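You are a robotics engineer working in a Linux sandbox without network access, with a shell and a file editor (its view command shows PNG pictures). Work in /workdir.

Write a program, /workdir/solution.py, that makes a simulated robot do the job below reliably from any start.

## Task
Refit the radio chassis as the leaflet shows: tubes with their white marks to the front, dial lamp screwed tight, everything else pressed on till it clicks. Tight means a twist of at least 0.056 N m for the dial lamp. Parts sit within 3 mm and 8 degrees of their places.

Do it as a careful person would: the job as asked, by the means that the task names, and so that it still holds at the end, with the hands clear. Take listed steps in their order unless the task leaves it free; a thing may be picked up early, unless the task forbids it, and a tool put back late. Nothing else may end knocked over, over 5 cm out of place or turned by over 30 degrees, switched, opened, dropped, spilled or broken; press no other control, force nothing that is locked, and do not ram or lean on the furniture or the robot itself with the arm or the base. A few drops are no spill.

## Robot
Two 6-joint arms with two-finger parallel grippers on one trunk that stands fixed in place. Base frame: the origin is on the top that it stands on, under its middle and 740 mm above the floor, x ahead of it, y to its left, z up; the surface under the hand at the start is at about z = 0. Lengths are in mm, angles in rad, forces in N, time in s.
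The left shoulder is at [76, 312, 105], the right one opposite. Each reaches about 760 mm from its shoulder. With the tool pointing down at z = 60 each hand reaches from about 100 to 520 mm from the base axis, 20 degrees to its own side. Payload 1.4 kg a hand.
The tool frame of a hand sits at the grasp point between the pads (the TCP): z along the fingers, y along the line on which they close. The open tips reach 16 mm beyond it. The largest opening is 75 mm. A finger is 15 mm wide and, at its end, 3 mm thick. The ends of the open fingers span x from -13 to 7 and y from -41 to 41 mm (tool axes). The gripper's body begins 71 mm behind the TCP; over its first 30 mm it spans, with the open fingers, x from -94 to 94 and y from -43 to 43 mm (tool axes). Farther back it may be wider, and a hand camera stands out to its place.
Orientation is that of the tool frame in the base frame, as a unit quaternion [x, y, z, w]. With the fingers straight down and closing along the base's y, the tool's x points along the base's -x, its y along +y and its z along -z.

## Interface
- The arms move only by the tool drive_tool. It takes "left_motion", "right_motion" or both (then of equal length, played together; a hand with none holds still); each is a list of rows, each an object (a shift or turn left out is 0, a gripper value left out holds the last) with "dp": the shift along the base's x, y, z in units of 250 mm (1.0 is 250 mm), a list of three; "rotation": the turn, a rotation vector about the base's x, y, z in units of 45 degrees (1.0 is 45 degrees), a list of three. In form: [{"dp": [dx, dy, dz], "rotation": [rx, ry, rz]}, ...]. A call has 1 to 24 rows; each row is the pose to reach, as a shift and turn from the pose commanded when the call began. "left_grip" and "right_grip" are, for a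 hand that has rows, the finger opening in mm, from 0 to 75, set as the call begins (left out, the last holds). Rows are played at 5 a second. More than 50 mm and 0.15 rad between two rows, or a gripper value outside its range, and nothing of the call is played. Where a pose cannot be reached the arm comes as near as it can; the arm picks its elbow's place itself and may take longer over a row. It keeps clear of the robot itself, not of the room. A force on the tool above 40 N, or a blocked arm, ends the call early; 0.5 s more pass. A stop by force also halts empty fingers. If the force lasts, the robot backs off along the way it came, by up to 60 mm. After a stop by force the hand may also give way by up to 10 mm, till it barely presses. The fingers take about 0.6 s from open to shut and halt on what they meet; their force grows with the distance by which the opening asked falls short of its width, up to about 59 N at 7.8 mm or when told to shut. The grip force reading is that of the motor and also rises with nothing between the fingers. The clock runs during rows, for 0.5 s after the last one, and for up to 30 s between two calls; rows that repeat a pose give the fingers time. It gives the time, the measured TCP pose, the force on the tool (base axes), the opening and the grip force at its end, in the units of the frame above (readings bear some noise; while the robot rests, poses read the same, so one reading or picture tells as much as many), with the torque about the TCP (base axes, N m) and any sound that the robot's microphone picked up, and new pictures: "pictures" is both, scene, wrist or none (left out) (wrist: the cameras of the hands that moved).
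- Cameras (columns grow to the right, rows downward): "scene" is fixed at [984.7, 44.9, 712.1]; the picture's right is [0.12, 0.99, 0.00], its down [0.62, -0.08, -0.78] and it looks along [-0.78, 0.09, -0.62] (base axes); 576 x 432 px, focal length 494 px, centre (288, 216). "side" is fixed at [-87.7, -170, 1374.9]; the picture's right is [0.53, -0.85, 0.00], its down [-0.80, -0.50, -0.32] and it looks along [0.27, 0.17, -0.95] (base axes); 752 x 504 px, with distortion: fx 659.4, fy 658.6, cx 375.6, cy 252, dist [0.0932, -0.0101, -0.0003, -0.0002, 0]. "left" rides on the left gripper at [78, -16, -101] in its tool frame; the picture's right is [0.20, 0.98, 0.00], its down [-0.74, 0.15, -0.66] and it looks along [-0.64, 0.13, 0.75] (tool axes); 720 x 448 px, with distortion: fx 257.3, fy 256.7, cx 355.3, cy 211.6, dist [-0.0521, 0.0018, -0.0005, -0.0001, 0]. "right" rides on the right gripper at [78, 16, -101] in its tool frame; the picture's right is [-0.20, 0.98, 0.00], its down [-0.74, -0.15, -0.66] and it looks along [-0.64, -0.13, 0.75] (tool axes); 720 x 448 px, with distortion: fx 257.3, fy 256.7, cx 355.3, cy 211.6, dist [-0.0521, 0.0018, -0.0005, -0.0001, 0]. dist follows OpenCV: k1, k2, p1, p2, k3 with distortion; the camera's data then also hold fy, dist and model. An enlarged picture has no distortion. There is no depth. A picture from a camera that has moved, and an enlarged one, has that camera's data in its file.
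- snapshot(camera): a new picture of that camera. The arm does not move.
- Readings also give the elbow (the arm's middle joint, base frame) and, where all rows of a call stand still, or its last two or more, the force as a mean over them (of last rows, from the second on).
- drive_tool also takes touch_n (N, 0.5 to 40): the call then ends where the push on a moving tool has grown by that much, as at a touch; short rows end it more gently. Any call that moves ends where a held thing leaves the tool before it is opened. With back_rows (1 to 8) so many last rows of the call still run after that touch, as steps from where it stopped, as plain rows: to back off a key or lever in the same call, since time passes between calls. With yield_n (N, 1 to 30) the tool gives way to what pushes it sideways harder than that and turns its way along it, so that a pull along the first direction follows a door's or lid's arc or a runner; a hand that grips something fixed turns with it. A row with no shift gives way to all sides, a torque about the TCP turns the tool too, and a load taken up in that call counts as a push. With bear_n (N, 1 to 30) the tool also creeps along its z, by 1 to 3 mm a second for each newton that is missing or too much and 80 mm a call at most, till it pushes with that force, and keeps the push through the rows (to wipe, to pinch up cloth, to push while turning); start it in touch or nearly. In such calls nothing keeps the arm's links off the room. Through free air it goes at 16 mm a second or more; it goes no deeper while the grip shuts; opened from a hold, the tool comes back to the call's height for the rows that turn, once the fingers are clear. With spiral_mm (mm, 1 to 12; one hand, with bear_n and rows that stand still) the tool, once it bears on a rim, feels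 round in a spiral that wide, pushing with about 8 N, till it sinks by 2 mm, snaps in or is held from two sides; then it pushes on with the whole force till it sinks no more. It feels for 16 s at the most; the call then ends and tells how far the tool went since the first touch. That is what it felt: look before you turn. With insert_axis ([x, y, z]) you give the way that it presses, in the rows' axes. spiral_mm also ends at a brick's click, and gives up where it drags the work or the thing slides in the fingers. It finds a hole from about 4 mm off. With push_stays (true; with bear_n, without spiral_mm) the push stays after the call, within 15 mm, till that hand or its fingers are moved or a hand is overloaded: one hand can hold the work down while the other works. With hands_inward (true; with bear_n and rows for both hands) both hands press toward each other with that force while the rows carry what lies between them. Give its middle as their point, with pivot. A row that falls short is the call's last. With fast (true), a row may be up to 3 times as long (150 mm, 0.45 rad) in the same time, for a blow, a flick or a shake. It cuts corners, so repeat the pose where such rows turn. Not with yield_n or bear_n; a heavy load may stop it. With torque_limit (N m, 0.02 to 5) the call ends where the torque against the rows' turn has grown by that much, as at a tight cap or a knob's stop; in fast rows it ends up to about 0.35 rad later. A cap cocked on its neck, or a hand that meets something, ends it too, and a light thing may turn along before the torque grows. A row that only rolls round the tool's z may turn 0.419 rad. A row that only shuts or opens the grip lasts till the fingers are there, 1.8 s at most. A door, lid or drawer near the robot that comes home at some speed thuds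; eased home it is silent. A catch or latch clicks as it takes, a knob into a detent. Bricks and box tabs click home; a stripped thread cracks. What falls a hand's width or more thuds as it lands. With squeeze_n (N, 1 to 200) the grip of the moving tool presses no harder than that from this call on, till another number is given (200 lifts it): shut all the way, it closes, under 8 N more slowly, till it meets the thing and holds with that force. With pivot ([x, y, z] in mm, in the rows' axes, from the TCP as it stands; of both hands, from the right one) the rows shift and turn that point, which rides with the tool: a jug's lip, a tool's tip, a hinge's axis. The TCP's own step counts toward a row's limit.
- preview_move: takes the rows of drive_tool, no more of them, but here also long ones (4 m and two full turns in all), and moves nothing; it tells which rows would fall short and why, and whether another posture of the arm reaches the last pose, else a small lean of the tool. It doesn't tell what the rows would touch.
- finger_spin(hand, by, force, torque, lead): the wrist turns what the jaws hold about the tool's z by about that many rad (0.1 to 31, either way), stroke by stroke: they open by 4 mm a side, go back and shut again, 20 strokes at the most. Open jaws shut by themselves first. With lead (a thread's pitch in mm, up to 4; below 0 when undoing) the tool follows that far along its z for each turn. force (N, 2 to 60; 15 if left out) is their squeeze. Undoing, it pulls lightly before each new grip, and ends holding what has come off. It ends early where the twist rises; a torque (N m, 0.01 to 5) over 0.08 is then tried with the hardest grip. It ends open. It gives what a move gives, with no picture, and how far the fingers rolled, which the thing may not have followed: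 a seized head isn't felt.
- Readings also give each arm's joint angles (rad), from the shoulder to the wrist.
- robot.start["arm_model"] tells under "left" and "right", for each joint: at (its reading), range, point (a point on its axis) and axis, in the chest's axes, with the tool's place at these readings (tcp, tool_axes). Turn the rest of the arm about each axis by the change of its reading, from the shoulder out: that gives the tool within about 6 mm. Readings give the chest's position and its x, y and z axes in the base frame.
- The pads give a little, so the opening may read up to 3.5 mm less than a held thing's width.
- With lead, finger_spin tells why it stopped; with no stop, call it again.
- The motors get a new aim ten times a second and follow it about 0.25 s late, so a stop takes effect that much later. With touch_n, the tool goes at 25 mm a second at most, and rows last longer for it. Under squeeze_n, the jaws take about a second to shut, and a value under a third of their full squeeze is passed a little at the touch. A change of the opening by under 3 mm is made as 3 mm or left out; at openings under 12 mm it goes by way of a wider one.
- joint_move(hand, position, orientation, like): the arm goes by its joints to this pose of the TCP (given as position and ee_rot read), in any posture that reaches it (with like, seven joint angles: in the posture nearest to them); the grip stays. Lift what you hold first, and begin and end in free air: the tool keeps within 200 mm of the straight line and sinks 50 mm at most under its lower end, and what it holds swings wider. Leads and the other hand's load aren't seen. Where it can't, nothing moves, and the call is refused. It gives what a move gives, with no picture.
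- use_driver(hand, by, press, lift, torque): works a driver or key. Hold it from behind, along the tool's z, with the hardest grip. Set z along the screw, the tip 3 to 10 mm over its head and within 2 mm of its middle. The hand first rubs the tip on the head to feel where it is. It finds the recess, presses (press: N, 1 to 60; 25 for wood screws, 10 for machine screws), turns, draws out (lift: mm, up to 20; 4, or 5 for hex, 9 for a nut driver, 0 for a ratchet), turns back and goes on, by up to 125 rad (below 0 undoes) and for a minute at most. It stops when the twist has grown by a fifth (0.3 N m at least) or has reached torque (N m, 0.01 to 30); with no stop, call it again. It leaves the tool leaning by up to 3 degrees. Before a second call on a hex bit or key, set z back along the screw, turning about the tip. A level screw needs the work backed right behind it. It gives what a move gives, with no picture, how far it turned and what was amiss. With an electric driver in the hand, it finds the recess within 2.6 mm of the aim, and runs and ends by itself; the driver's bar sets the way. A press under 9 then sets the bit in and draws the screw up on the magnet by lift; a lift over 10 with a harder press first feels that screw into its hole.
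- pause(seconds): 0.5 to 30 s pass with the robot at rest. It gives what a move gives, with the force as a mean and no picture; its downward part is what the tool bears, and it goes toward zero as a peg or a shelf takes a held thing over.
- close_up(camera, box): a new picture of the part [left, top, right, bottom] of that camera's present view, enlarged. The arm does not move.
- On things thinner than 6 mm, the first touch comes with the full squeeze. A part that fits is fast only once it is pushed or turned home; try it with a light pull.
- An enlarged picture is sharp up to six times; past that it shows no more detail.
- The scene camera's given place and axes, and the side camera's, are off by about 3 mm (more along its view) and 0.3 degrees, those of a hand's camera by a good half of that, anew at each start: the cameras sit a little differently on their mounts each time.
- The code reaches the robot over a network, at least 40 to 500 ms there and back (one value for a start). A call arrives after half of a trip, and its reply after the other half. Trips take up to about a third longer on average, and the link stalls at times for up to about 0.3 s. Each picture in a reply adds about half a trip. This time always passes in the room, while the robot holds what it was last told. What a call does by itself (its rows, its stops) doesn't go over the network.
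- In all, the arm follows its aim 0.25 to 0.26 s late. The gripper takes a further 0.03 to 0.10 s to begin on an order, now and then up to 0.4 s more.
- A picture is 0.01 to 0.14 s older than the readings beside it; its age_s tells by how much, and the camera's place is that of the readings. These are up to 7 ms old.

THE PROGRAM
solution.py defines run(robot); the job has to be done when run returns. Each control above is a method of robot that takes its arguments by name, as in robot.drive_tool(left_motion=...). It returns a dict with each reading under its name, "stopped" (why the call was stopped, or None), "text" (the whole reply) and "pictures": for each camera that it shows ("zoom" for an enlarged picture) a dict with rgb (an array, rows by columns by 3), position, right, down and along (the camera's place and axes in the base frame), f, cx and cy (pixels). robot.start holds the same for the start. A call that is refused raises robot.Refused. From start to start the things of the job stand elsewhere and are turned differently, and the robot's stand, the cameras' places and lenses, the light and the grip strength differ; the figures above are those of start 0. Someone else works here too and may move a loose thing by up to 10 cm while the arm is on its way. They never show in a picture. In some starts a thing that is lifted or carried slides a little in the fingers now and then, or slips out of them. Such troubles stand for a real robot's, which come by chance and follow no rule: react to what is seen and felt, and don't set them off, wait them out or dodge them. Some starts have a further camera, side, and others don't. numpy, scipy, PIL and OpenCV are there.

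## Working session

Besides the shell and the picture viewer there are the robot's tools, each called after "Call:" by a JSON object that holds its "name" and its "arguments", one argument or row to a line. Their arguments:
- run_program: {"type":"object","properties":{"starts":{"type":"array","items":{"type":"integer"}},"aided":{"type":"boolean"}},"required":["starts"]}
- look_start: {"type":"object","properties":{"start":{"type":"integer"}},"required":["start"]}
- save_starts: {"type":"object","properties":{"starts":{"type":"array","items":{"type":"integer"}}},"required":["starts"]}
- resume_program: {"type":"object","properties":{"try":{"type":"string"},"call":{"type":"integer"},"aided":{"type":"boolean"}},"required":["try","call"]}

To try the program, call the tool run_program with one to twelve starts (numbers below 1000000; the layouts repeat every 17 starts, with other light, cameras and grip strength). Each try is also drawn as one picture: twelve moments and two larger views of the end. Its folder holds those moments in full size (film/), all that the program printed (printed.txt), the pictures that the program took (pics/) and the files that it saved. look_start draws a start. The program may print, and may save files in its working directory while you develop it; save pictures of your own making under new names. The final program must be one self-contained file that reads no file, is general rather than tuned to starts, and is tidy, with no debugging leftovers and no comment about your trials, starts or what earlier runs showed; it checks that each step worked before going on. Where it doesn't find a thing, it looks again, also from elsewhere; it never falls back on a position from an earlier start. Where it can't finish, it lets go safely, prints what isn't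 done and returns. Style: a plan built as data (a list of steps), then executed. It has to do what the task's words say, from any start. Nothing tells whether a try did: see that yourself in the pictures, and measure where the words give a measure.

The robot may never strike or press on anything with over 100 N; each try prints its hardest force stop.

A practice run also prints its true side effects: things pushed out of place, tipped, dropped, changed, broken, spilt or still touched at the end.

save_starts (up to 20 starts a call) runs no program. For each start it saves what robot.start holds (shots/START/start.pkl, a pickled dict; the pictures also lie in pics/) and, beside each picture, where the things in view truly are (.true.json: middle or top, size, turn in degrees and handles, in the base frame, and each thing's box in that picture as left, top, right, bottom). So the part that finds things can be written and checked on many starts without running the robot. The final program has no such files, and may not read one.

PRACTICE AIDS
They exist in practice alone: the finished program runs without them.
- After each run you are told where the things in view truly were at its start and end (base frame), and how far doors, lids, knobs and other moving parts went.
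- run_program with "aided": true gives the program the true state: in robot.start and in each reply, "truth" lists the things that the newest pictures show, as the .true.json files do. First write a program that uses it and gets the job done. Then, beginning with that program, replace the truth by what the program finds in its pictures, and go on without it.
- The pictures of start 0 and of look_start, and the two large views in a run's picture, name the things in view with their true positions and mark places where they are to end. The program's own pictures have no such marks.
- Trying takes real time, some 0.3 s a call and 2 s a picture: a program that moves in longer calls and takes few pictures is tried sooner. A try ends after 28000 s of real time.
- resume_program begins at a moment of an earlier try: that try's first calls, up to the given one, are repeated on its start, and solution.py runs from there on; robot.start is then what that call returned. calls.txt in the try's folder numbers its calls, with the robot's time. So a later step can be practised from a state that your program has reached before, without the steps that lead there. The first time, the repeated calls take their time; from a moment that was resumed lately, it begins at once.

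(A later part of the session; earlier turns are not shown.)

```bash
cd /workdir && cat src/80_job.py src/90_plan.py; cat dev4.py; cat devsol.py
```

```text
# ---------------------------------------------------------------- handling the parts

KEY_IN_THE_WAY = 6.5  # a tube that stays higher above its seat has to be turned
WIGGLES = np.array([5, -5, 10, -10, 15, -15]) * DEG
AIMS = [(0, 0), (0, 0), (1.8, 0), (-1.8, 0), (0, 1.8), (0, -1.8)]  # beside a place, along and across the line of sight
LAMP_TWIST = 0.065  # N m beyond the wrist's own friction
LAMP_SQUEEZE = 12  # the fingers slip on the tight lamp before its thread suffers
LAMP_THREAD = 1.6 / (2 * np.pi)  # mm for each rad


def squeezed(part, height, tool):
    """A part's pose once fingers that closed on it at this height have brought it between them and square."""
    held, across, axis = apply(part.pose, np.array([0, 0, height])), tool[:3, 1], part.pose[:3, 2]
    aside, skew = (origin(tool) - held) @ across, across @ axis
    step = np.r_[across * (aside - np.clip(aside, -2, 2)), np.cross(across, axis) * skew * (abs(skew) < 0.7)]
    return motion(step, held) @ part.pose


class Fitter:
    """Carries the parts to the chassis and makes them fast."""

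    def __init__(self, robot):
        self.link, self.world = Link(robot), World()
        self.arms, self.eyes = Arms(self.link, self.world), Eyes(self.link, self.world)
        self.scout = Scout(self.arms, self.eyes, self.world)
        self.carry, self.lost_at, self.secured = None, None, []

    def survey(self):
        self.scout.survey()

    def secure(self):
        """Take away from the board's edge what the least jolt might set rolling, the most tilted first."""
        if self.carry:
            self.deliver()
        for part in sorted(self.world.loose(), key=lambda part: -abs(part.pose[2, 2])):
            if part in self.world.parts and part not in self.secured and self.world.may_roll_off(part):
                self.secured.append(part)
                self.scout.inspect(part)
                if part.inspected and self.world.may_roll_off(part):
                    self.take(part, self.plan(part, self.world.seat(part.kind, PLACES[part.kind][0]), due=False))
                    self.deliver()

    def fit(self, kind, place):
        """Bring a part of this kind to its place, setting it down and taking it anew where that is needed."""
        for _ in range(6):
            if not self.carry:
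                self.pick(kind, self.world.seat(kind, place))
            if self.deliver():
                return
        raise Setback("no grasp fits its place")

    def pick(self, kind, seat):
        for _ in range(8):
            if not self.world.loose(kind) or self.lost_at is not None:
                self.scout.seek([], [kind], origin(seat) if self.lost_at is None else self.lost_at)
                self.lost_at = None
            if not self.world.loose(kind):
                break
            carry, part = min(((self.plan(part, seat), part) for part in self.world.loose(kind)),
                              key=lambda option: option[0].cost)
            if part.inspected:
                return self.take(part, carry)
            self.scout.inspect(part)
        raise Setback(f"no {KINDS[kind].name} was found to take")

    def plan(self, part, seat, due=True):
        """A tube that has fallen over goes back to its rack first, where its mark can be read."""
        if part.spec.mark and not part.keyed and lean(part.pose) > 20 * DEG:
            seat = self.world.upright_rests(part)[0]
        carry = plan_carry(self.arms, self.world, part, seat, due)
        if carry.cost > RESCUE_COST + CARRY_COST:
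            carry = min(carry, plan_rescue(self.arms, self.world, part, seat), key=lambda carry: carry.cost)
        return carry

    def roomy_opening(self, arm, part, tool, width):
        """The opening at which the fingers have the most room between the part and its neighbours."""
        q, bodies = arm.solve(tool)[0][None], self.world.bodies(part)
        return max(np.minimum(width + 2 * np.array([3.5, FINGER_GAP, 7, 10]), 75),
                   key=lambda opening: min(arm.clearance(q, bodies, opening)[0] + 2, (opening - width) / 2))

    def reach(self, part, carry):
        """Bring the open fingers around the part."""
        arm, lift = carry.arm, lift_of(part, part.pose)
        opening = self.roomy_opening(arm, part, part.pose @ carry.grasp, carry.hold[2])
        self.arms.travel(arm, arm.solve(backed_off(part.pose @ carry.grasp, lift))[0], opening)
        arm.resync()
        self.eyes.check(part, self.eyes.look(arm))
        tool = part.pose @ carry.grasp
        arm.line(backed_off(tool, lift - 10), backed_off(tool, 1))
        self.close_in(part, carry, 2.5)

    def close_in(self, part, carry, tolerance):
        arm = carry.arm
        for _ in range(3):
            self.eyes.check(part, self.eyes.look(arm))
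            if norm(origin(arm.tool) - origin(part.pose @ carry.grasp)) < tolerance:
                break
            arm.line(part.pose @ carry.grasp, pace=SLOW)

    def take(self, part, carry):
        if np.isinf(carry.cost):
            part.inspected = False
            raise Setback(f"no hand can get at the {part.spec.name}")
        arm, (height, _, width) = carry.arm, carry.hold
        for other in self.world.loose():
            other.inspected, other.inspections = False, 0
        self.world.failed_tools.append((arm, part.pose @ carry.grasp))
        self.reach(part, carry)
        arm.grip(0, rows=2, squeeze_n=200)
        if not -6 < arm.opening - width < 4:
            raise Setback(f"the fingers did not close on the {part.spec.name}")
        view = self.eyes.look(arm)
        part.pose = squeezed(part, height, arm.tool)
        self.eyes.check(part, view)
        arm.grasp = arm.first_grasp = inverse(part.pose) @ arm.tool
        arm.load, part.views, self.carry = part, [], carry
        arm.rise(lift_of(part, part.pose))
        self.world.failed_tools.pop()

    def has_slid(self, arm):
        """Look at the held part in free air; a slip counts if a second view, from higher up, bears it out."""
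        self.eyes.check_load(arm)
        grasp = self.eyes.better_grasp(arm)
        if grasp is None:
            return False
        arm.line(shift(z=14) @ arm.tool @ turn("z", 5 * DEG))
        self.eyes.check_load(arm)
        grasp = self.eyes.better_grasp(arm, grasp)
        if grasp is not None:
            arm.grasp = arm.first_grasp = grasp
            arm.load.pose, arm.load.views = arm.tool @ inverse(grasp), arm.load.views[:1]
        return True

    def deliver(self):
        """Bring the held part to the carry's goal and let go; tell whether that was its place on the chassis."""
        arm, part = self.carry.arm, self.carry.arm.load
        for _ in range(3):
            carry = self.carry = replan_carry(self.arms, self.world, self.carry)
            self.arms.travel(arm, arm.solve(shift(z=lift_of(part, carry.goal)) @ carry.goal @ arm.grasp)[0])
            if not self.has_slid(arm):
                break
        arm.resync()
        self.carry = carry._replace(goal=None, final=False)
        self.world.failed_tools.append((arm, carry.goal @ arm.grasp))
        put = self.press_on if carry.final and part.kind != "lamp" else self.set_down
        x, y, _ = origin(carry.goal) - origin(arm.tool @ arm.model.camera_mount())
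        asides = rotate(turn("z", np.arctan2(y, x)), stack(*np.transpose(AIMS), 0))
        if not any(put(arm, shift(*aside) @ carry.goal) for aside in asides):
            raise Setback(f"the {part.spec.name} did not go home")
        self.world.failed_tools.pop()
        arm.load, self.carry = None, None
        part.pose = carry.goal if carry.final else shift(*origin(part.pose)[:2] - origin(carry.goal)[:2]) @ carry.goal
        part.fitted = part.inspected = carry.final
        arm.grip(self.roomy_opening(arm, part, arm.tool, carry.hold[2]), rows=2)
        arm.rise(lift_of(part, part.pose))
        if carry.final and not self.eyes.refit(part, [self.eyes.look(arm)], certainty(0.5, 0.5, 2, *[0.004] * 3)):
            self.doubt(part)
        return part.fitted

    def doubt(self, part):
        """Look at a fitted part from elsewhere; it counts as loose if it is not at its place."""
        place = part.middle
        self.scout.inspect(part)
        part.fitted = part in self.world.parts and norm(part.middle - place) < 7

    def hover(self, arm, goal, height, tolerance):
        """Hold the part just over this height, lined up so that it sinks onto its place."""
        for _ in range(3):
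            arm.line(shift(z=height + 6 - origin(goal)[2]) @ goal @ arm.grasp)
            if not self.has_slid(arm):
                break
        path = jacobian(arm.q, arm.tip)[1]
        drift = path / path[2] * (height - origin(arm.load.pose)[2])
        arm.align(arm.tip, origin(goal) - drift, tolerance)

    def set_down(self, arm, goal):
        """Lower the held part onto the table or into a hole; tell whether it has got there."""
        x, y, z = origin(goal)
        rim = max(z, self.world.floor(np.array([x]), y)[0]) if lean(goal) < 45 * DEG else z
        self.hover(arm, goal, *((rim, 0.6) if rim > z + 1 else (rim + 3, 5)))
        arm.sink(arm.tip, rim - 2)
        arm.press(goal @ arm.grasp, 2)
        arm.relax()
        self.eyes.check_load(arm)
        return origin(arm.load.pose)[2] < max(z + 6, rim - 3.5)

    def press_on(self, arm, goal):
        """Lower the held part onto its place and press it on; tell whether it has clicked home."""
        part, self.link.sounds = arm.load, ""
        for gate in part.spec.gates:
            if origin(part.pose)[2] > gate - 3 or gate == part.spec.gates[-1]:
                self.hover(arm, goal, gate, 0.6 if gate == part.spec.gates[-1] else 1.2)
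        arm.sink(arm.tip, part.spec.gates[-1] - 4)
        try:
            self.push_home(arm, goal)
        except Setback:
            if not self.link.clicked:
                raise
        arm.relax()
        self.eyes.check_load(arm)
        return self.link.clicked and origin(part.pose)[2] < origin(goal)[2] + 4.5

    def push_home(self, arm, goal):
        """Press harder and harder until it clicks, but not while the part stands on the rim of its place."""
        def gap():
            return origin(part.pose)[2] - origin(goal)[2]

        def push():
            arm.press(shift(z=max(gap() - 4, 0)) @ goal @ turn("z", twist) @ arm.grasp, force)

        part, twist = arm.load, 0
        for force in range(6, part.spec.push + 13, 6):
            if self.link.clicked:
                break
            push()
            if force == 12 and origin(part.pose)[2] > part.spec.gates[-1] - 1:
                break
            if force == 12 and part.keyed:
                for twist in WIGGLES[:(gap() > KEY_IN_THE_WAY) * len(WIGGLES)]:
                    push()
                    if gap() < KEY_IN_THE_WAY:
                        break

    def stroke(self, part, carry, angle):
        """Turn the hand clockwise about the part's axis, and back with open fingers; tell the mean twist."""
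        arm, twists = carry.arm, []
        start, screw = arm.tool, (0, 0, -LAMP_THREAD, 0, 0, -1)
        for angles in np.linspace(0, angle, 60).reshape(3, -1):
            arm.follow([arm.joints(motion(np.outer(angles, screw), origin(part.pose)) @ start)], 0.7)
            twists.append(arm.read("ft_torque")[2])
        arm.grip(carry.hold[2] + 20, rows=2)
        arm.follow([arm.joints(part.pose @ turn("z", np.linspace(-angle, 0, 40)) @ carry.grasp)], FAST)
        self.close_in(part, carry, 1.5)
        return np.mean(twists)

    def tighten(self, kind, place):
        """Screw the lamp down in a light grip, until the twist has stayed high for two strokes."""
        for part in [part for part in self.world.parts if part.kind == kind and part.fitted and not part.inspected]:
            self.doubt(part)
        if self.carry or self.world.loose(kind) or self.world.missing(kind):
            self.fit(kind, place)
        part = next(part for part in self.world.parts if part.kind == kind)
        carry, angle = plan_twist(self.arms, self.world, part)
        self.world.failed_tools.append((carry.arm, part.pose @ carry.grasp))
        self.reach(part, carry)
        friction, twists = self.stroke(part, carry, angle), [0, 0]
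        while min(twists[-2:]) < LAMP_TWIST:
            if len(twists) * angle > 6 * 2 * np.pi:
                raise Setback(f"the {part.spec.name} does not get tight")
            carry.arm.grip(0, rows=5, squeeze_n=LAMP_SQUEEZE)
            part.pose = shift(z=max(-LAMP_THREAD * angle, part.spec.seat - origin(part.pose)[2])) @ part.pose
            twists.append(self.stroke(part, carry, angle) - friction)
        self.world.failed_tools.pop()
        carry.arm.rise(lift_of(part, part.pose))

    def recover(self):
        """Lift the working hand clear, with its part if it still has one."""
        for arm in self.arms:
            if arm.load and arm.empty:
                self.world.parts.remove(arm.load)
                self.lost_at, arm.load, self.carry = arm.load.middle, None, None
            if not arm.parked:
                arm.aim = leading(arm.q, 0)
                arm.resync()
                if not arm.load:
                    arm.grip(min(arm.opening + 14, 75), rows=2)
                if origin(arm.tool)[2] < 170:
                    arm.rise(40)

    def put_away(self):
        """Set down at a free place what is still held."""
        if self.carry:
            self.carry = self.carry._replace(goal=None, final=False)
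            self.deliver()

    def withdraw(self):
        """Take both hands away; a part that has found no place is lowered onto what is under it."""
        if self.carry:
            arm, part = self.carry.arm, self.carry.arm.load
            with suppress(Setback):
                for _ in range(8):
                    gap = distance_to(self.world.bodies(part), apply(part.pose, part.shape.skin(8))).min()
                    arm.line(shift(z=-max(gap, 0)) @ arm.tool, pace=SLOW)
            arm.load, self.carry = None, None
            self.recover()
        self.arms.park()
# ---------------------------------------------------------------- the plan

Step = namedtuple("Step", "text action arguments")


def fitting(verb, kind):
    return [Step(f"{verb} {KINDS[kind].name} {number} of {KINDS[kind].count}", Fitter.fit, (kind, place))
            for number, place in enumerate(PLACES[kind], 1)]


PLAN = [
    Step("find the radio and its parts", Fitter.survey, ()),
    Step("take parts that could roll away off the board's edge", Fitter.secure, ()),
    Step("put the dial lamp into its holder", Fitter.fit, ("lamp", LAMP_HOLDER)),
    Step("screw the dial lamp tight", Fitter.tighten, ("lamp", LAMP_HOLDER)),
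    *fitting("plug in", "black"),
    *fitting("plug in", "small"),
    *fitting("plug in", "large"),
    *fitting("press on", "cover"),
    *fitting("press on", "shield"),
    *fitting("press on", "knob"),
]
CLOSING = [
    Step("put down what is still held", Fitter.put_away, ()),
    Step("take the hands clear", Fitter.withdraw, ()),
]
ATTEMPTS = 6


def succeeds(fitter, step):
    for _ in range(ATTEMPTS):
        try:
            step.action(fitter, *step.arguments)
            return True
        except Setback as setback:
            print(f"Setback in '{step.text}': {setback}.")
        with suppress(Setback):
            fitter.recover()
    return False


def run(robot):
    fitter, undone = Fitter(robot), list(PLAN)
    while undone and succeeds(fitter, undone[0]):
        undone.pop(0)
    undone += [step for step in CLOSING if not succeeds(fitter, step)]
    for step in undone:
        print(f"Not done: {step.text}.")
    if not undone:
        print("The radio is refitted.")
"logging wrapper around the real program"
from dev3 import entries,review,reworld,draw,crop,mont,start_no,describe,kind_of,truth_world,layout_truth,load_start,FakeRobot,flat_pose,mkworld
from core import *
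import core,sys,os,time,pickle,traceback
cv2.setNumThreads(1)
np.set_printoptions(precision=1,suppress=True,linewidth=200)
G=type('G',(),{})(); G.n=0; G.log=[]; G.truth={}; G.f=None; G.t0=time.time(); G.on=False; G.limit=2300
def patch(cls,name):
    def deco(f):
        old=getattr(cls,name); setattr(cls,name,lambda *a,**k: f(old,*a,**k)); return f
    return deco
def dd(a,b):
    d=difference(a,b); return '%s %s'%(d[:3].round(1),(d[3:]/DEG).round(1))
def tr(part):
    T=[t for t in G.f.link.readings.get('truth',[]) if part.kind in t['name']]
    if not T: return 'T-'
    t=min(T,key=lambda t:norm(np.array(t['centre'])-part.middle))
    c=[x for x in G.f.link.readings['truth'] if 'chassis' in x['name']]
    if c: G.chassis=np.array(c[0]['centre'][:2])
    off=np.r_[getattr(G,'chassis',origin(G.f.world.chassis.pose)[:2])-origin(G.f.world.chassis.pose)[:2],0]
    return 'T%s z%.0f tilt %s yaw %s'%((np.array(t['centre'])-off-part.middle).round(),t['centre'][2],t['tilt'],t['yaw']+90)
def P(*a): print('%4d %4.0f'%(G.n,G.f.link.readings['clock'] if G.f else 0),*a)
def ps(p): return '%s@%s lean %.0f'%(p.kind,p.middle.round(),lean(p.pose)/DEG)
def install():
    @patch(Fitter,'__init__')
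    def _(old,s,robot): old(s,robot); G.f=s
    @patch(Link,'call')
    def _(old,s,control,**k):
        if s.readings['clock']>G.limit: raise RuntimeError('dev time limit')
        r=old(s,control,**k); G.n+=1
        extra=[l for l in r['text'].split('\n') if l.strip() and not any(l.startswith(p) for p in('left_','right_','chest','clock','taken','3.0','left joints','right joints','stops so far'))]
        if extra: P('   [%s]'%control,' | '.join(extra)[:400])
        G.log.append(dict(n=G.n,control=control,args=k,state={x:v for x,v in r.items() if x not in('pictures','arm_model','text')}))
        return r
    @patch(Eyes,'place')
    def _(old,s,*a): G.fit=old(s,*a); return G.fit
    @patch(Eyes,'look')
    def _(old,s,arm):
        before=arm.tool; v=old(s,arm); w=s.world; v.n=G.n
        c=register([v],[w.chassis],[*w.bodies(),arm.robot],origin(v.pose),certainty(.3,.3,.3,.001,.001,.001),(1,.8))
        P('  look',arm.side[0],'q%.2f n%d ch q%.2f n%d'%(G.fit.quality,G.fit.count,c.quality,c.count),dd(before,arm.tool))
        pic=s.link.readings['pictures'][arm.side]
        e=dict(n=G.n,side=arm.side,pic={**pic,'rgb':cv2.imencode('.png',pic['rgb'])[1]},pose=v.pose,tool=arm.tool,opening=arm.opening,parts=[(p.kind,p.pose.copy()) for p in w.parts],fitted=[p.fitted for p in w.parts],load=w.parts.index(arm.load) if arm.load else None,q=arm.q,aim=arm.aim,chassis=w.chassis.pose,board=w.board.pose,leaflet=w.leaflet.pose,truth=s.link.readings.get('truth'),quality=G.fit.quality)
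        with open('views.pkl','ab') as f: pickle.dump(e,f)
        return v
    oldreg=core.register
    def reg(*a,**k): G.last=oldreg(*a,**k); return G.last
    core.register=reg
    @patch(Eyes,'refit')
    def _(old,s,part,*a):
        b=part.pose.copy(); r=old(s,part,*a); P('      fit',part.kind,'q%.2f n%d'%(G.last.quality,G.last.count),dd(b,part.pose),tr(part)); return r
    @patch(Eyes,'better_grasp')
    def _(old,s,arm,rival=None):
        g=arm.grasp; r=old(s,arm,rival)
        if r is not None: P('      SLID' if rival is not None else '      slid?',dd(inverse(g),inverse(r)),tr(arm.load))
        return r
    @patch(Eyes,'recalibrate')
    def _(old,s,views):
        b=s.world.board.pose; old(s,views); P('recal',dd(b,s.world.board.pose),'chassis in board',dd(np.eye(4),inverse(s.world.board.pose)@s.world.chassis.pose))
    @patch(Search,'find')
    def _(old,s,kind,count):
        n=len(s.world.parts); r=old(s,kind,count)
        for p in s.world.parts[n:]: P('  found',ps(p),tr(p))
        if r: P('  MISSING',kind,r)
        return r
    @patch(Search,'judge')
    def _(old,s,*a): r=old(s,*a); G.scores.append(round(float(r[0]),2)); return r
    G.scores=[]
    @patch(Search,'again')
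    def _(old,s,part):
        b=part.pose; G.scores=[]; r=old(s,part); P('  again',r,G.scores,ps(part),'turned %.0f'%(np.arccos(min(1,b[:3,2]@part.pose[:3,2]))/DEG),tr(part)); return r
    @patch(Search,'confirms')
    def _(old,s,part):
        r=old(s,part)
        if not r or (G.last.count>=30 and G.last.quality<.5): P('  confirms',r,'q%.2f n%d'%(G.last.quality,G.last.count),ps(part),tr(part))
        return r
    oldmark=core.read_mark
    def mark(v,p,b): a,s=oldmark(v,p,b); P('  mark %.1f sure %.2f'%(wrap(heading(p.pose)+a)/DEG,s),tr(p)); return a,s
    core.read_mark=mark
    @patch(Fitter,'plan')
    def _(old,s,part,seat,due=True):
        t=time.process_time(); c=old(s,part,seat,due); P('  plan',ps(part),'insp' if part.inspected else '',describe(c,part) if c.goal is not None else 'RESCUE %s cost %.1f'%(c.arm and c.arm.side,c.cost),'%.1fs'%(time.process_time()-t)); return c
    for name in('fit','tighten','survey','recover','withdraw','put_away','take','deliver','secure','doubt'):
        if hasattr(Fitter,name):
            def w(old,s,*a,name=name): P(name.upper(),*[x for x in a if isinstance(x,(str,tuple)) and not isinstance(x,Carry)],'real %.0f cpu %.0f'%(time.time()-G.t0,time.process_time())); return old(s,*a)
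            patch(Fitter,name)(w)
    @patch(Fitter,'hover')
    def _(old,s,arm,goal,h,tol): G.goal=goal; old(s,arm,goal,h,tol); P('    hover',h,dd(goal,arm.load.pose),'miss %.1f'%G.miss,tr(arm.load))
    @patch(Arm,'align')
    def _(old,s,*a): G.miss=old(s,*a); return G.miss
    oldre=core.replan_carry
    def re(arms,world,carry):
        c=oldre(arms,world,carry)
        if carry.goal is None or np.abs(c.goal-carry.goal).max()>1e-6: P('    replanned',origin(c.goal).round(),'lean %.0f'%(lean(c.goal)/DEG),c.final)
        return c
    core.replan_carry=re
    @patch(Arm,'press')
    def _(old,s,tool,force):
        r=old(s,tool,force); P('    press',force,dd(G.goal,s.load.pose),'F',s.read('ft_force'),'w',s.opening,tr(s.load)); return r
    @patch(Fitter,'stroke')
    def _(old,s,part,*a):
        r=old(s,part,*a); P('    stroke %.3f'%r,tr(part)); return r
    @patch(Arm,'grip')
    def _(old,s,o,*a,**k):
        r=old(s,o,*a,**k); P('    grip',round(o),'->',s.opening); return r
def logged(f=None):
    def run(robot):
        out=sys.stdout; sys.stdout=open('log.txt','w',buffering=1); install()
        try: (f or core.run)(robot)
        except Exception: traceback.print_exc(file=sys.stdout)
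        finally:
            pickle.dump(G.log,open('log.pkl','wb')); print('real %.0f cpu %.0f'%(time.time()-G.t0,time.process_time())); sys.stdout=out
            L=open('log.txt').read().split('\n'); print(sum('Setback in' in l for l in L),'setbacks |',L[-3][:150],'|',L[-2])
    return run
import sys,os; os.environ['OMP_NUM_THREADS']=os.environ['OPENBLAS_NUM_THREADS']='1'; sys.path.insert(0,'/workdir')
from dev4 import *
run=logged()
```

```bash
cd /workdir && sed -n 85,175p runs/021_start50/log.txt | cut -c1-190 | grep -v " look " | head -90
```

```text
 104  239       fit lamp q0.65 n38 [ 0.1 -0.  -0. ] [0. 0. 0.] T[-0. -0. -1.] z76 tilt 0 yaw -72.0
 106  240       fit lamp q0.72 n38 [-0.1  0.   0. ] [ 0.  0. -0.] T[-0. -0. -1.] z76 tilt 0 yaw -72.0
 106  240     stroke 0.060 T[-0. -0. -1.] z76 tilt 0 yaw -72.0
 107  243     grip 0 -> 15.6
 111  256     grip 37 -> 36.7
 114  263       fit lamp q0.67 n38 [ 0.  -0.3 -0. ] [ 0.  0. -0.] T[-0.  0. -1.] z76 tilt 0 yaw 108.0
 116  264       fit lamp q0.71 n38 [-0.1 -0.  -0. ] [0. 0. 0.] T[-0.  0. -1.] z76 tilt 0 yaw 108.0
 116  264     stroke 0.057 T[-0.  0. -1.] z76 tilt 0 yaw 108.0
 117  268     grip 0 -> 15.6
 121  280     grip 37 -> 36.7
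 124  287       fit lamp q0.63 n38 [-0.1 -0.6 -0. ] [ 0.  0. -0.] T[ 0.  1. -2.] z75 tilt 0 yaw -70.0
 124  287     stroke 0.080 T[ 0.  1. -2.] z75 tilt 0 yaw -70.0
 125  290     grip 0 -> 15.6
 129  303     grip 37 -> 36.7
 132  310       fit lamp q0.60 n38 [ 0.1  0.1 -0. ] [ 0.  0. -0.] T[-0.  1. -2.] z75 tilt 0 yaw -75.0
 134  312       fit lamp q0.66 n38 [-0.1 -0.1 -0. ] [ 0.  0. -0.] T[ 0.  1. -2.] z75 tilt 0 yaw -75.0
 134  312     stroke 0.113 T[ 0.  1. -2.] z75 tilt 0 yaw -75.0
 135  315     grip 0 -> 15.6
 139  328     grip 37 -> 36.7
 142  335       fit lamp q0.58 n38 [-0.1  0.4  0. ] [-0. -0. -0.] T[ 0.  1. -2.] z75 tilt 0 yaw -75.0
 144  336       fit lamp q0.72 n38 [-0.  -0.3 -0. ] [ 0.  0. -0.] T[ 0.  1. -2.] z75 tilt 0 yaw -75.0
 144  336     stroke 0.093 T[ 0.  1. -2.] z75 tilt 0 yaw -75.0
 145  339     grip 0 -> 15.6
 149  352     grip 37 -> 36.7
 152  359       fit lamp q0.65 n38 [-0.   0.1 -0. ] [ 0. -0. -0.] T[ 0.  1. -2.] z75 tilt 0 yaw -75.0
 154  360       fit lamp q0.70 n38 [ 0.2 -0.1 -0. ] [ 0.  0. -0.] T[ 0.  1. -2.] z75 tilt 0 yaw -75.0
 154  360     stroke 0.110 T[ 0.  1. -2.] z75 tilt 0 yaw -75.0
 155  364     grip 0 -> 15.6
 159  376     grip 37 -> 36.7
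 162  383       fit lamp q0.65 n38 [-0.3  0.  -0. ] [ 0. -0. -0.] T[ 0.  1. -2.] z75 tilt 0 yaw -75.0
 164  385       fit lamp q0.68 n38 [ 0.3 -0.2 -0. ] [0. 0. 0.] T[ 0.  1. -2.] z75 tilt 0 yaw -75.0
 166  386       fit lamp q0.59 n38 [0.  0.3 0. ] [ 0.  0. -0.] T[ 0.  1. -2.] z75 tilt 0 yaw -75.0
 167  387     stroke 0.093 T[ 0.  1. -2.] z75 tilt 0 yaw -75.0
 168  390     grip 0 -> 15.6
 172  403     grip 37 -> 36.7
 175  410       fit lamp q0.67 n38 [-0.4 -0.2 -0. ] [ 0. -0. -0.] T[ 0.  1. -2.] z75 tilt 0 yaw -75.0
 177  412       fit lamp q0.69 n38 [ 0.3  0.1 -0. ] [ 0.  0. -0.] T[ 0.  1. -2.] z75 tilt 0 yaw -75.0
 177  412     stroke 0.117 T[ 0.  1. -2.] z75 tilt 0 yaw -75.0
Setback in 'screw the dial lamp tight': the dial lamp does not get tight.
 177  412 RECOVER real 807 cpu 33
 179  414     grip 51 -> 50.7
 183  418       fit lamp q0.84 n37 [-0.5  0.2 -0. ] [ 0.  0. -0.] T[ 1.  1. -2.] z75 tilt 0 yaw -75.0
 185  421       fit lamp q0.79 n37 [-0.  -0.1 -0. ] [ 0. -0. -0.] T[ 1.  1. -2.] z75 tilt 0 yaw -75.0
 189  433     grip 37 -> 36.0
 192  440       fit lamp q0.80 n38 [ 0. -0. -0.] [ 0. -0. -0.] T[ 1.  1. -2.] z75 tilt 0 yaw -75.0
 194  441       fit lamp q0.82 n38 [ 0.1  0.  -0. ] [ 0. -0. -0.] T[ 1.  1. -2.] z75 tilt 0 yaw -75.0
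 196  442       fit lamp q0.80 n38 [-0.  0. -0.] [ 0. -0. -0.] T[ 1.  1. -2.] z75 tilt 0 yaw -75.0
 196  442     stroke 0.043 T[ 1.  1. -2.] z75 tilt 0 yaw -75.0
 197  446     grip 0 -> 15.6
 201  458     grip 37 -> 37.1
 204  464       fit lamp q0.82 n38 [ 0.   0.1 -0. ] [ 0. -0. -0.] T[ 1.  1. -2.] z75 tilt 0 yaw -75.0
 204  464     stroke 0.173 T[ 1.  1. -2.] z75 tilt 0 yaw -75.0
 205  468     grip 0 -> 15.6
 209  480     grip 37 -> 37.1
 212  486       fit lamp q0.81 n37 [-0.  -0.1 -0. ] [ 0. -0. -0.] T[ 1.  1. -2.] z75 tilt 0 yaw -75.0
 214  488       fit lamp q0.78 n38 [-0.  0. -0.] [ 0. -0. -0.] T[ 1.  1. -2.] z75 tilt 0 yaw -75.0
 214  488     stroke 0.167 T[ 1.  1. -2.] z75 tilt 0 yaw -75.0
 215  490   plan black@[360. 349.  44.] lean 0  left  h48 pitch   10 -> SEAT [348. 184.  49.] lean 0 cost 0.1  q [  6.   8.  20. -26.  10.  97.] | [-24.   9.  10. -27.   7.  36.] 0.1s
 215  490   plan black@[359. 414.  44.] lean 0  left  h48 pitch   10 -> SEAT [348. 184.  49.] lean 0 cost 0.1  q [ 23.  12.  15. -28. -10. -81.] | [-24.   9.  10. -27.   7.  36.] 0.1s
 219  495   again True [1.05, 0.7, 0.64, 0.0, 0.0] black@[359. 414.  44.] lean 0 turned 0 T[-0. -0.  0.] z44 tilt 0 yaw -25.0
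 219  495   mark -24.6 sure 1.25 T[-0. -0.  0.] z44 tilt 0 yaw -25.0
 219  495   plan black@[360. 349.  44.] lean 0  left  h48 pitch   10 -> SEAT [348. 184.  49.] lean 0 cost 0.1  q [  6.   8.  20. -26.  10.  97.] | [-24.   9.  10. -27.   7.  36.] 0.1s
 219  495   plan black@[359. 414.  44.] lean 0 insp left  h48 pitch   10 -> SEAT [348. 184.  49.] lean 0 cost 0.1  q [ 18.  12.  15. -27.  10.  88.] | [-23.   9.  10. -28.   5.  22.] 0.1s
```

```bash
cd /workdir && for s in 35 36 39 40 42 43 44 47 48 117; do echo "== $s: $(grep stroke runs/021_start$s/log.txt | awk '{printf "%s/%s ", $4, $NF}')"; done; grep -c -i "slid" runs/021_*/log.txt; grep -h -i "stopped\|left the" runs/021_*/log.txt | cut -c1-250
```

```text
== 35: 0.040/196.0 0.047/16.0 0.027/200.0 0.027/23.0 0.047/206.0 0.047/30.0 0.043/211.0 0.083/118.0 0.107/118.0 0.110/118.0 
== 36: 0.033/-2.0 0.037/179.0 0.043/0.0 0.080/180.0 0.040/0.0 0.033/180.0 0.097/2.0 0.113/-2.0 0.117/-2.0 
== 39: 0.033/192.0 0.040/13.0 0.047/194.0 0.043/14.0 0.050/195.0 0.037/16.0 0.083/196.0 0.113/191.0 0.133/191.0 
== 40: 0.027/1.0 0.017/182.0 0.043/4.0 0.043/187.0 0.050/11.0 0.037/195.0 0.070/18.0 0.187/1.0 0.170/1.0 
== 42: 0.037/-15.0 0.053/196.0 0.050/46.0 0.053/256.0 0.057/106.0 0.063/-43.0 0.067/166.0 0.043/17.0 0.193/-15.0 0.160/-15.0 
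== 43: 0.033/0.0 0.053/180.0 0.053/2.0 0.060/184.0 0.047/7.0 0.047/189.0 0.050/13.0 0.197/-39.0 0.183/-39.0 
== 44: 0.053/37.0 0.067/217.0 0.057/35.0 0.060/213.0 0.030/33.0 0.050/213.0 0.090/36.0 0.183/36.0 0.163/36.0 
== 47: 0.017/0.0 0.047/181.0 0.030/2.0 0.043/184.0 0.037/6.0 0.043/188.0 0.060/14.0 0.210/0.0 0.143/0.0 
== 48: 0.020/0.0 0.040/180.0 0.047/1.0 0.043/183.0 0.023/5.0 0.043/187.0 0.083/12.0 0.097/0.0 0.177/0.0 
== 117: 0.030/-1.0 0.037/180.0 0.063/-1.0 0.040/180.0 0.053/1.0 0.060/183.0 0.057/7.0 0.177/-65.0 0.190/-65.0 
runs/021_start117/log.txt:0
runs/021_start35/log.txt:0
runs/021_start36/log.txt:0
runs/021_start39/log.txt:0
runs/021_start40/log.txt:0
runs/021_start42/log.txt:3
runs/021_start43/log.txt:0
runs/021_start44/log.txt:0
runs/021_start45/log.txt:0
runs/021_start47/log.txt:0
runs/021_start48/log.txt:0
runs/021_start50/log.txt:0
 273  513    [drive_tool] heard: snap | stopped in row 5 (left hand): the force on the tool passed its limit at 40 N (the readings are from after the stop); the commanded pose is now the measured one
 403  905    [drive_tool] stopped in row 22 (right hand): the held thing left the tool; the commanded pose is now the measured one
Setback in 'press on coil cover 1 of 2': stopped in row 22 (right hand): the held thing left the tool; the commanded pose is now the measured one.
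```

```bash
cd /workdir && ls runs/021_start50 runs/021_start50/film | head -40; sed -n 60,85p runs/021_start50/log.txt | cut -c1-190 | grep "stroke\|grip\|plan\|TIGHT"
```

```text
runs/021_start50:
calls.txt
film
film.png
log.pkl
log.txt
pics
printed.txt
solution.py
views.pkl

runs/021_start50/film:
00_0s.png
01_39s.png
02_107s.png
03_154s.png
04_251s.png
05_347s.png
06_538s.png
07_743s.png
08_919s.png
09_1089s.png
10_1342s.png
11_1519s.png
  66  143     stroke 0.030 T[-0. -0. -0.] z80 tilt 0 yaw -75.0
  67  146     grip 0 -> 15.6
  71  159     grip 37 -> 36.7
  74  166     stroke 0.037 T[-0. -0. -0.] z79 tilt 0 yaw 107.0
  75  169     grip 0 -> 15.6
  79  182     grip 37 -> 36.7
  84  190     stroke 0.043 T[-0. -0. -1.] z78 tilt 0 yaw -73.0
  85  194     grip 0 -> 15.6
  89  206     grip 37 -> 36.7
  96  216     stroke 0.043 T[-0. -0. -1.] z77 tilt 0 yaw 107.0
  97  219     grip 0 -> 15.6
 101  232     grip 37 -> 36.7
```

```bash
cd /workdir && sed -n 300,350p runs/021_start50/log.txt | cut -c1-230
```

```text
 349  669       fit large q0.69 n89 [-0.1  0.   0. ] [-0.  0. -0.] T[-1. -0. -0.] z67 tilt 0 yaw 0.0
 351  671   look l q0.78 n251 ch q0.65 n60 [ 0.  -0.1 -0.8] [-0.2 -0.1 -0.1]
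 351  671       fit large q0.70 n103 [-0.3  0.2  0. ] [ 0.  -0.1 -0. ] T[-0. -0. -0.] z67 tilt 0 yaw 0.0
 352  673     grip 0 -> 42.2
 353  673   look l q0.78 n261 ch q0.66 n59 [-0.4  0.9  0.2] [-0.  -0.   0.2]
 353  673       fit large q0.70 n74 [0.5 0.4 0. ] [-0.2  0.  -0. ] T[ 0.  0. -0.] z67 tilt 0 yaw 0.0
 354  675 DELIVER real 1330 cpu 46
 356  679   look l q0.74 n424 ch q0.74 n350 [ 0.5 -1.4  0.1] [ 0.1  0.1 -0.1]
 356  679       fit large q0.70 n77 [ 0.4 -0.6 -0.6] [-0.4 -0.4  0. ] T[ 0. -1.  0.] z169 tilt 0 yaw -1.0
 359  682   look l q0.74 n409 ch q0.75 n333 [-0.2 -0.2 -0. ] [-0.  -0.1 -0. ]
 359  682       fit large q0.71 n154 [ 0.4 -0.5 -0.6] [-0.4 -0.3 -0. ] T[ 1. -1. -0.] z117 tilt 1 yaw 0.0
 360  683     hover 60.5 [-0.   0.1 13.6] [ 0.2  0.1 -0.1] miss 0.2 T[-0.  0.  0.] z118 tilt 1 yaw 0.0
 362  687     press 6 [0.7 0.2 6.3] [ 0.3  0.5 -0.1] F [ 3.  -0.8  8.8] w 42.2 T[-0.  0. -0.] z110 tilt 1 yaw 0.0
 363  688     press 12 [0.4 0.6 5. ] [ 0.   0.1 -0. ] F [ 0.2  0.1 12.3] w 42.2 T[-0. -1.  0.] z109 tilt 0 yaw 0.0
 364  690    [drive_tool] heard: snap
 364  690     press 18 [-0.2 -2.1  0.6] [ 0.1  0.1 -0.4] F [-1.   0.3 17.4] w 42.2 T[0. 2. 0.] z105 tilt 0 yaw 0.0
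 366  691   look l q0.72 n399 ch q0.73 n341 [-0.1  0.1  0.2] [ 0.  -0.1  0. ]
 366  691       fit large q0.71 n154 [ 0.3 -0.3 -0.6] [-0.3 -0.3 -0. ] T[ 0. -0.  0.] z105 tilt 0 yaw 0.0
 367  693     grip 60 -> 60.2
 369  695   look l q0.72 n393 ch q0.73 n312 [ 0.1  0.  -0.2] [ 0.   0.3 -0.1]
 369  695       fit large q0.63 n89 [-0.1  0.1  2.1] [0. 0. 0.] T[ 0. -0. -1.] z105 tilt 0 yaw 0.0
 369  695   plan cover@[ 346. -208.   27.] lean 89  right h42 pitch  100 -> rest [ 382. -271.   27.] lean 90 cost 12.8  q [ 20.  10.  25. -43.  -9. -41.] | [ -6.  10.  24. -31.   8. 108.] 3.8s
 369  695   plan cover@[ 262. -196.   27.] lean 89  right h42 pitch  -40 -> rest [ 290. -180.    9.] lean 0 cost 7.6  q [ 51. -35.  68. -64.  38.  48.] | [ -7. -11.  58. -54. -41. 101.] 1.4s
 372  708   look r q0.86 n116 ch q0.86 n23 [-1.1  0.5  0.2] [ 0.  -0.  -0.3]
 374  711   look r q0.70 n368 ch q0.67 n285 [-0.2 -0.1 -0.6] [-0.1  0.2  0.1]
 374  711   again True [1.1, 1.1, 0.9, 0.0, 0.0] cover@[ 262. -196.   27.] lean 90 turned 1 T[1. 0. 0.] z27 tilt 90 yaw 174.0
 374  711   plan cover@[ 346. -208.   27.] lean 89  right h42 pitch  100 -> rest [ 302. -309.   27.] lean 90 cost 12.9  q [ 20.  10.  24. -43.  -9. -41.] | [  10.   -7.   41.  -32.  -12. -102.] 4.0s
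 374  711   plan cover@[ 262. -196.   27.] lean 90 insp right h42 pitch  -50 -> rest [ 290. -180.    9.] lean 0 cost 7.8  q [ 44. -31.  63. -60.  28.  44.] | [  65.  -12.   66.  -66.   47. -105.] 1.5s
 374  711 TAKE real 1415 cpu 59
 377  720   look r q0.66 n296 ch q0.64 n238 [1.4 0.8 0.4] [ 0.5 -0.  -0.1]
 377  720       fit cover q0.75 n85 [0.5 0.1 0.1] [-0.  -0.1 -0.2] T[0. 0. 0.] z27 tilt 90 yaw 174.0
 379  723   look r q0.73 n186 ch q0.72 n120 [-1.1 -1.7 -0.2] [-0.  -0.1  0.3]
 379  723       fit cover q0.16 n57 [0. 0. 0.] [0. 0. 0.] T[-1. -8.  0.] z27 tilt 90 yaw -77.0
Setback in 'press on coil cover 1 of 2': the coil cover is not where it was.
 379  723 RECOVER real 1430 cpu 59
 381  725     grip 63 -> 62.9
 382  727   plan cover@[ 346. -208.   27.] lean 89  right h50 pitch  110 -> rest [ 278. -251.   27.] lean 90 cost 12.9  q [ 17.   5.  31. -51. -16. -42.] | [  3.  -8.  42. -41.  18.  71.] 4.3s
 382  727   plan cover@[ 262. -196.   27.] lean 90  left  h50 pitch   60 -> rest [ 290. -180.    9.] lean 0 cost 7.8  q [-82.  50. -28. -31. -27. 107.] | [-70.  24.  17. -99. -20. -14.] 1.7s
 385  739   look r q0.82 n67 ch q0.86 n6 [0.3 0.4 0.7] [-0.2  0.1 -0.3]
 387  743   look r q0.76 n173 ch q0.73 n120 [-0.1 -0.1 -0.9] [-0.  -0.1  0.1]
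 387  743   again True [1.16, 1.16, 1.05, 0.0, 0.0] cover@[ 261. -207.   26.] lean 89 turned 0 T[ 1. -0.  1.] z27 tilt 90 yaw -9.0
 387  743   plan cover@[ 346. -208.   27.] lean 89  right h50 pitch  110 -> rest [ 278. -251.   27.] lean 90 cost 13.0  q [ 17.   5.  31. -51. -16. -43.] | [  3.  -8.  42. -41.  17.  70.] 3.9s
 387  743   plan cover@[ 261. -207.   26.] lean 89 insp left  h42 pitch   50 -> rest [ 290. -180.    9.] lean 0 cost 8.1  q [-84.  53. -28. -36. -37. 107.] | [-62.  28.   8. -85.  11.   8.] 1.7s
 387  743 TAKE real 1465 cpu 71
 393  765   look l q0.84 n108 ch q0.84 n37 [ 1.6 -0.2  0.3] [-0.1  0.   0.2]
 393  765       fit cover q0.68 n73 [ 0.6 -0.  -0. ] [ 0.   0.  -0.5] T[ 0. -0.  1.] z27 tilt 90 yaw -9.0
 394  767    [drive_tool] left hand out of reach, approached as far as the arm can: row 4 (row 4: the arm would meet the other arm; short by 6.0 mm and 0.0 rad)
Setback in 'press on coil cover 1 of 2': a pose was out of reach.
 395  768 RECOVER real 1491 cpu 73
 397  770     grip 63 -> 63.2
 398  771   plan cover@[ 346. -208.   27.] lean 89  right h50 pitch  110 -> rest [ 278. -251.   27.] lean 90 cost 13.0  q [ 17.   5.  31. -51. -16. -43.] | [  3.  -8.  42. -41.  17.  70.] 3.8s
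```

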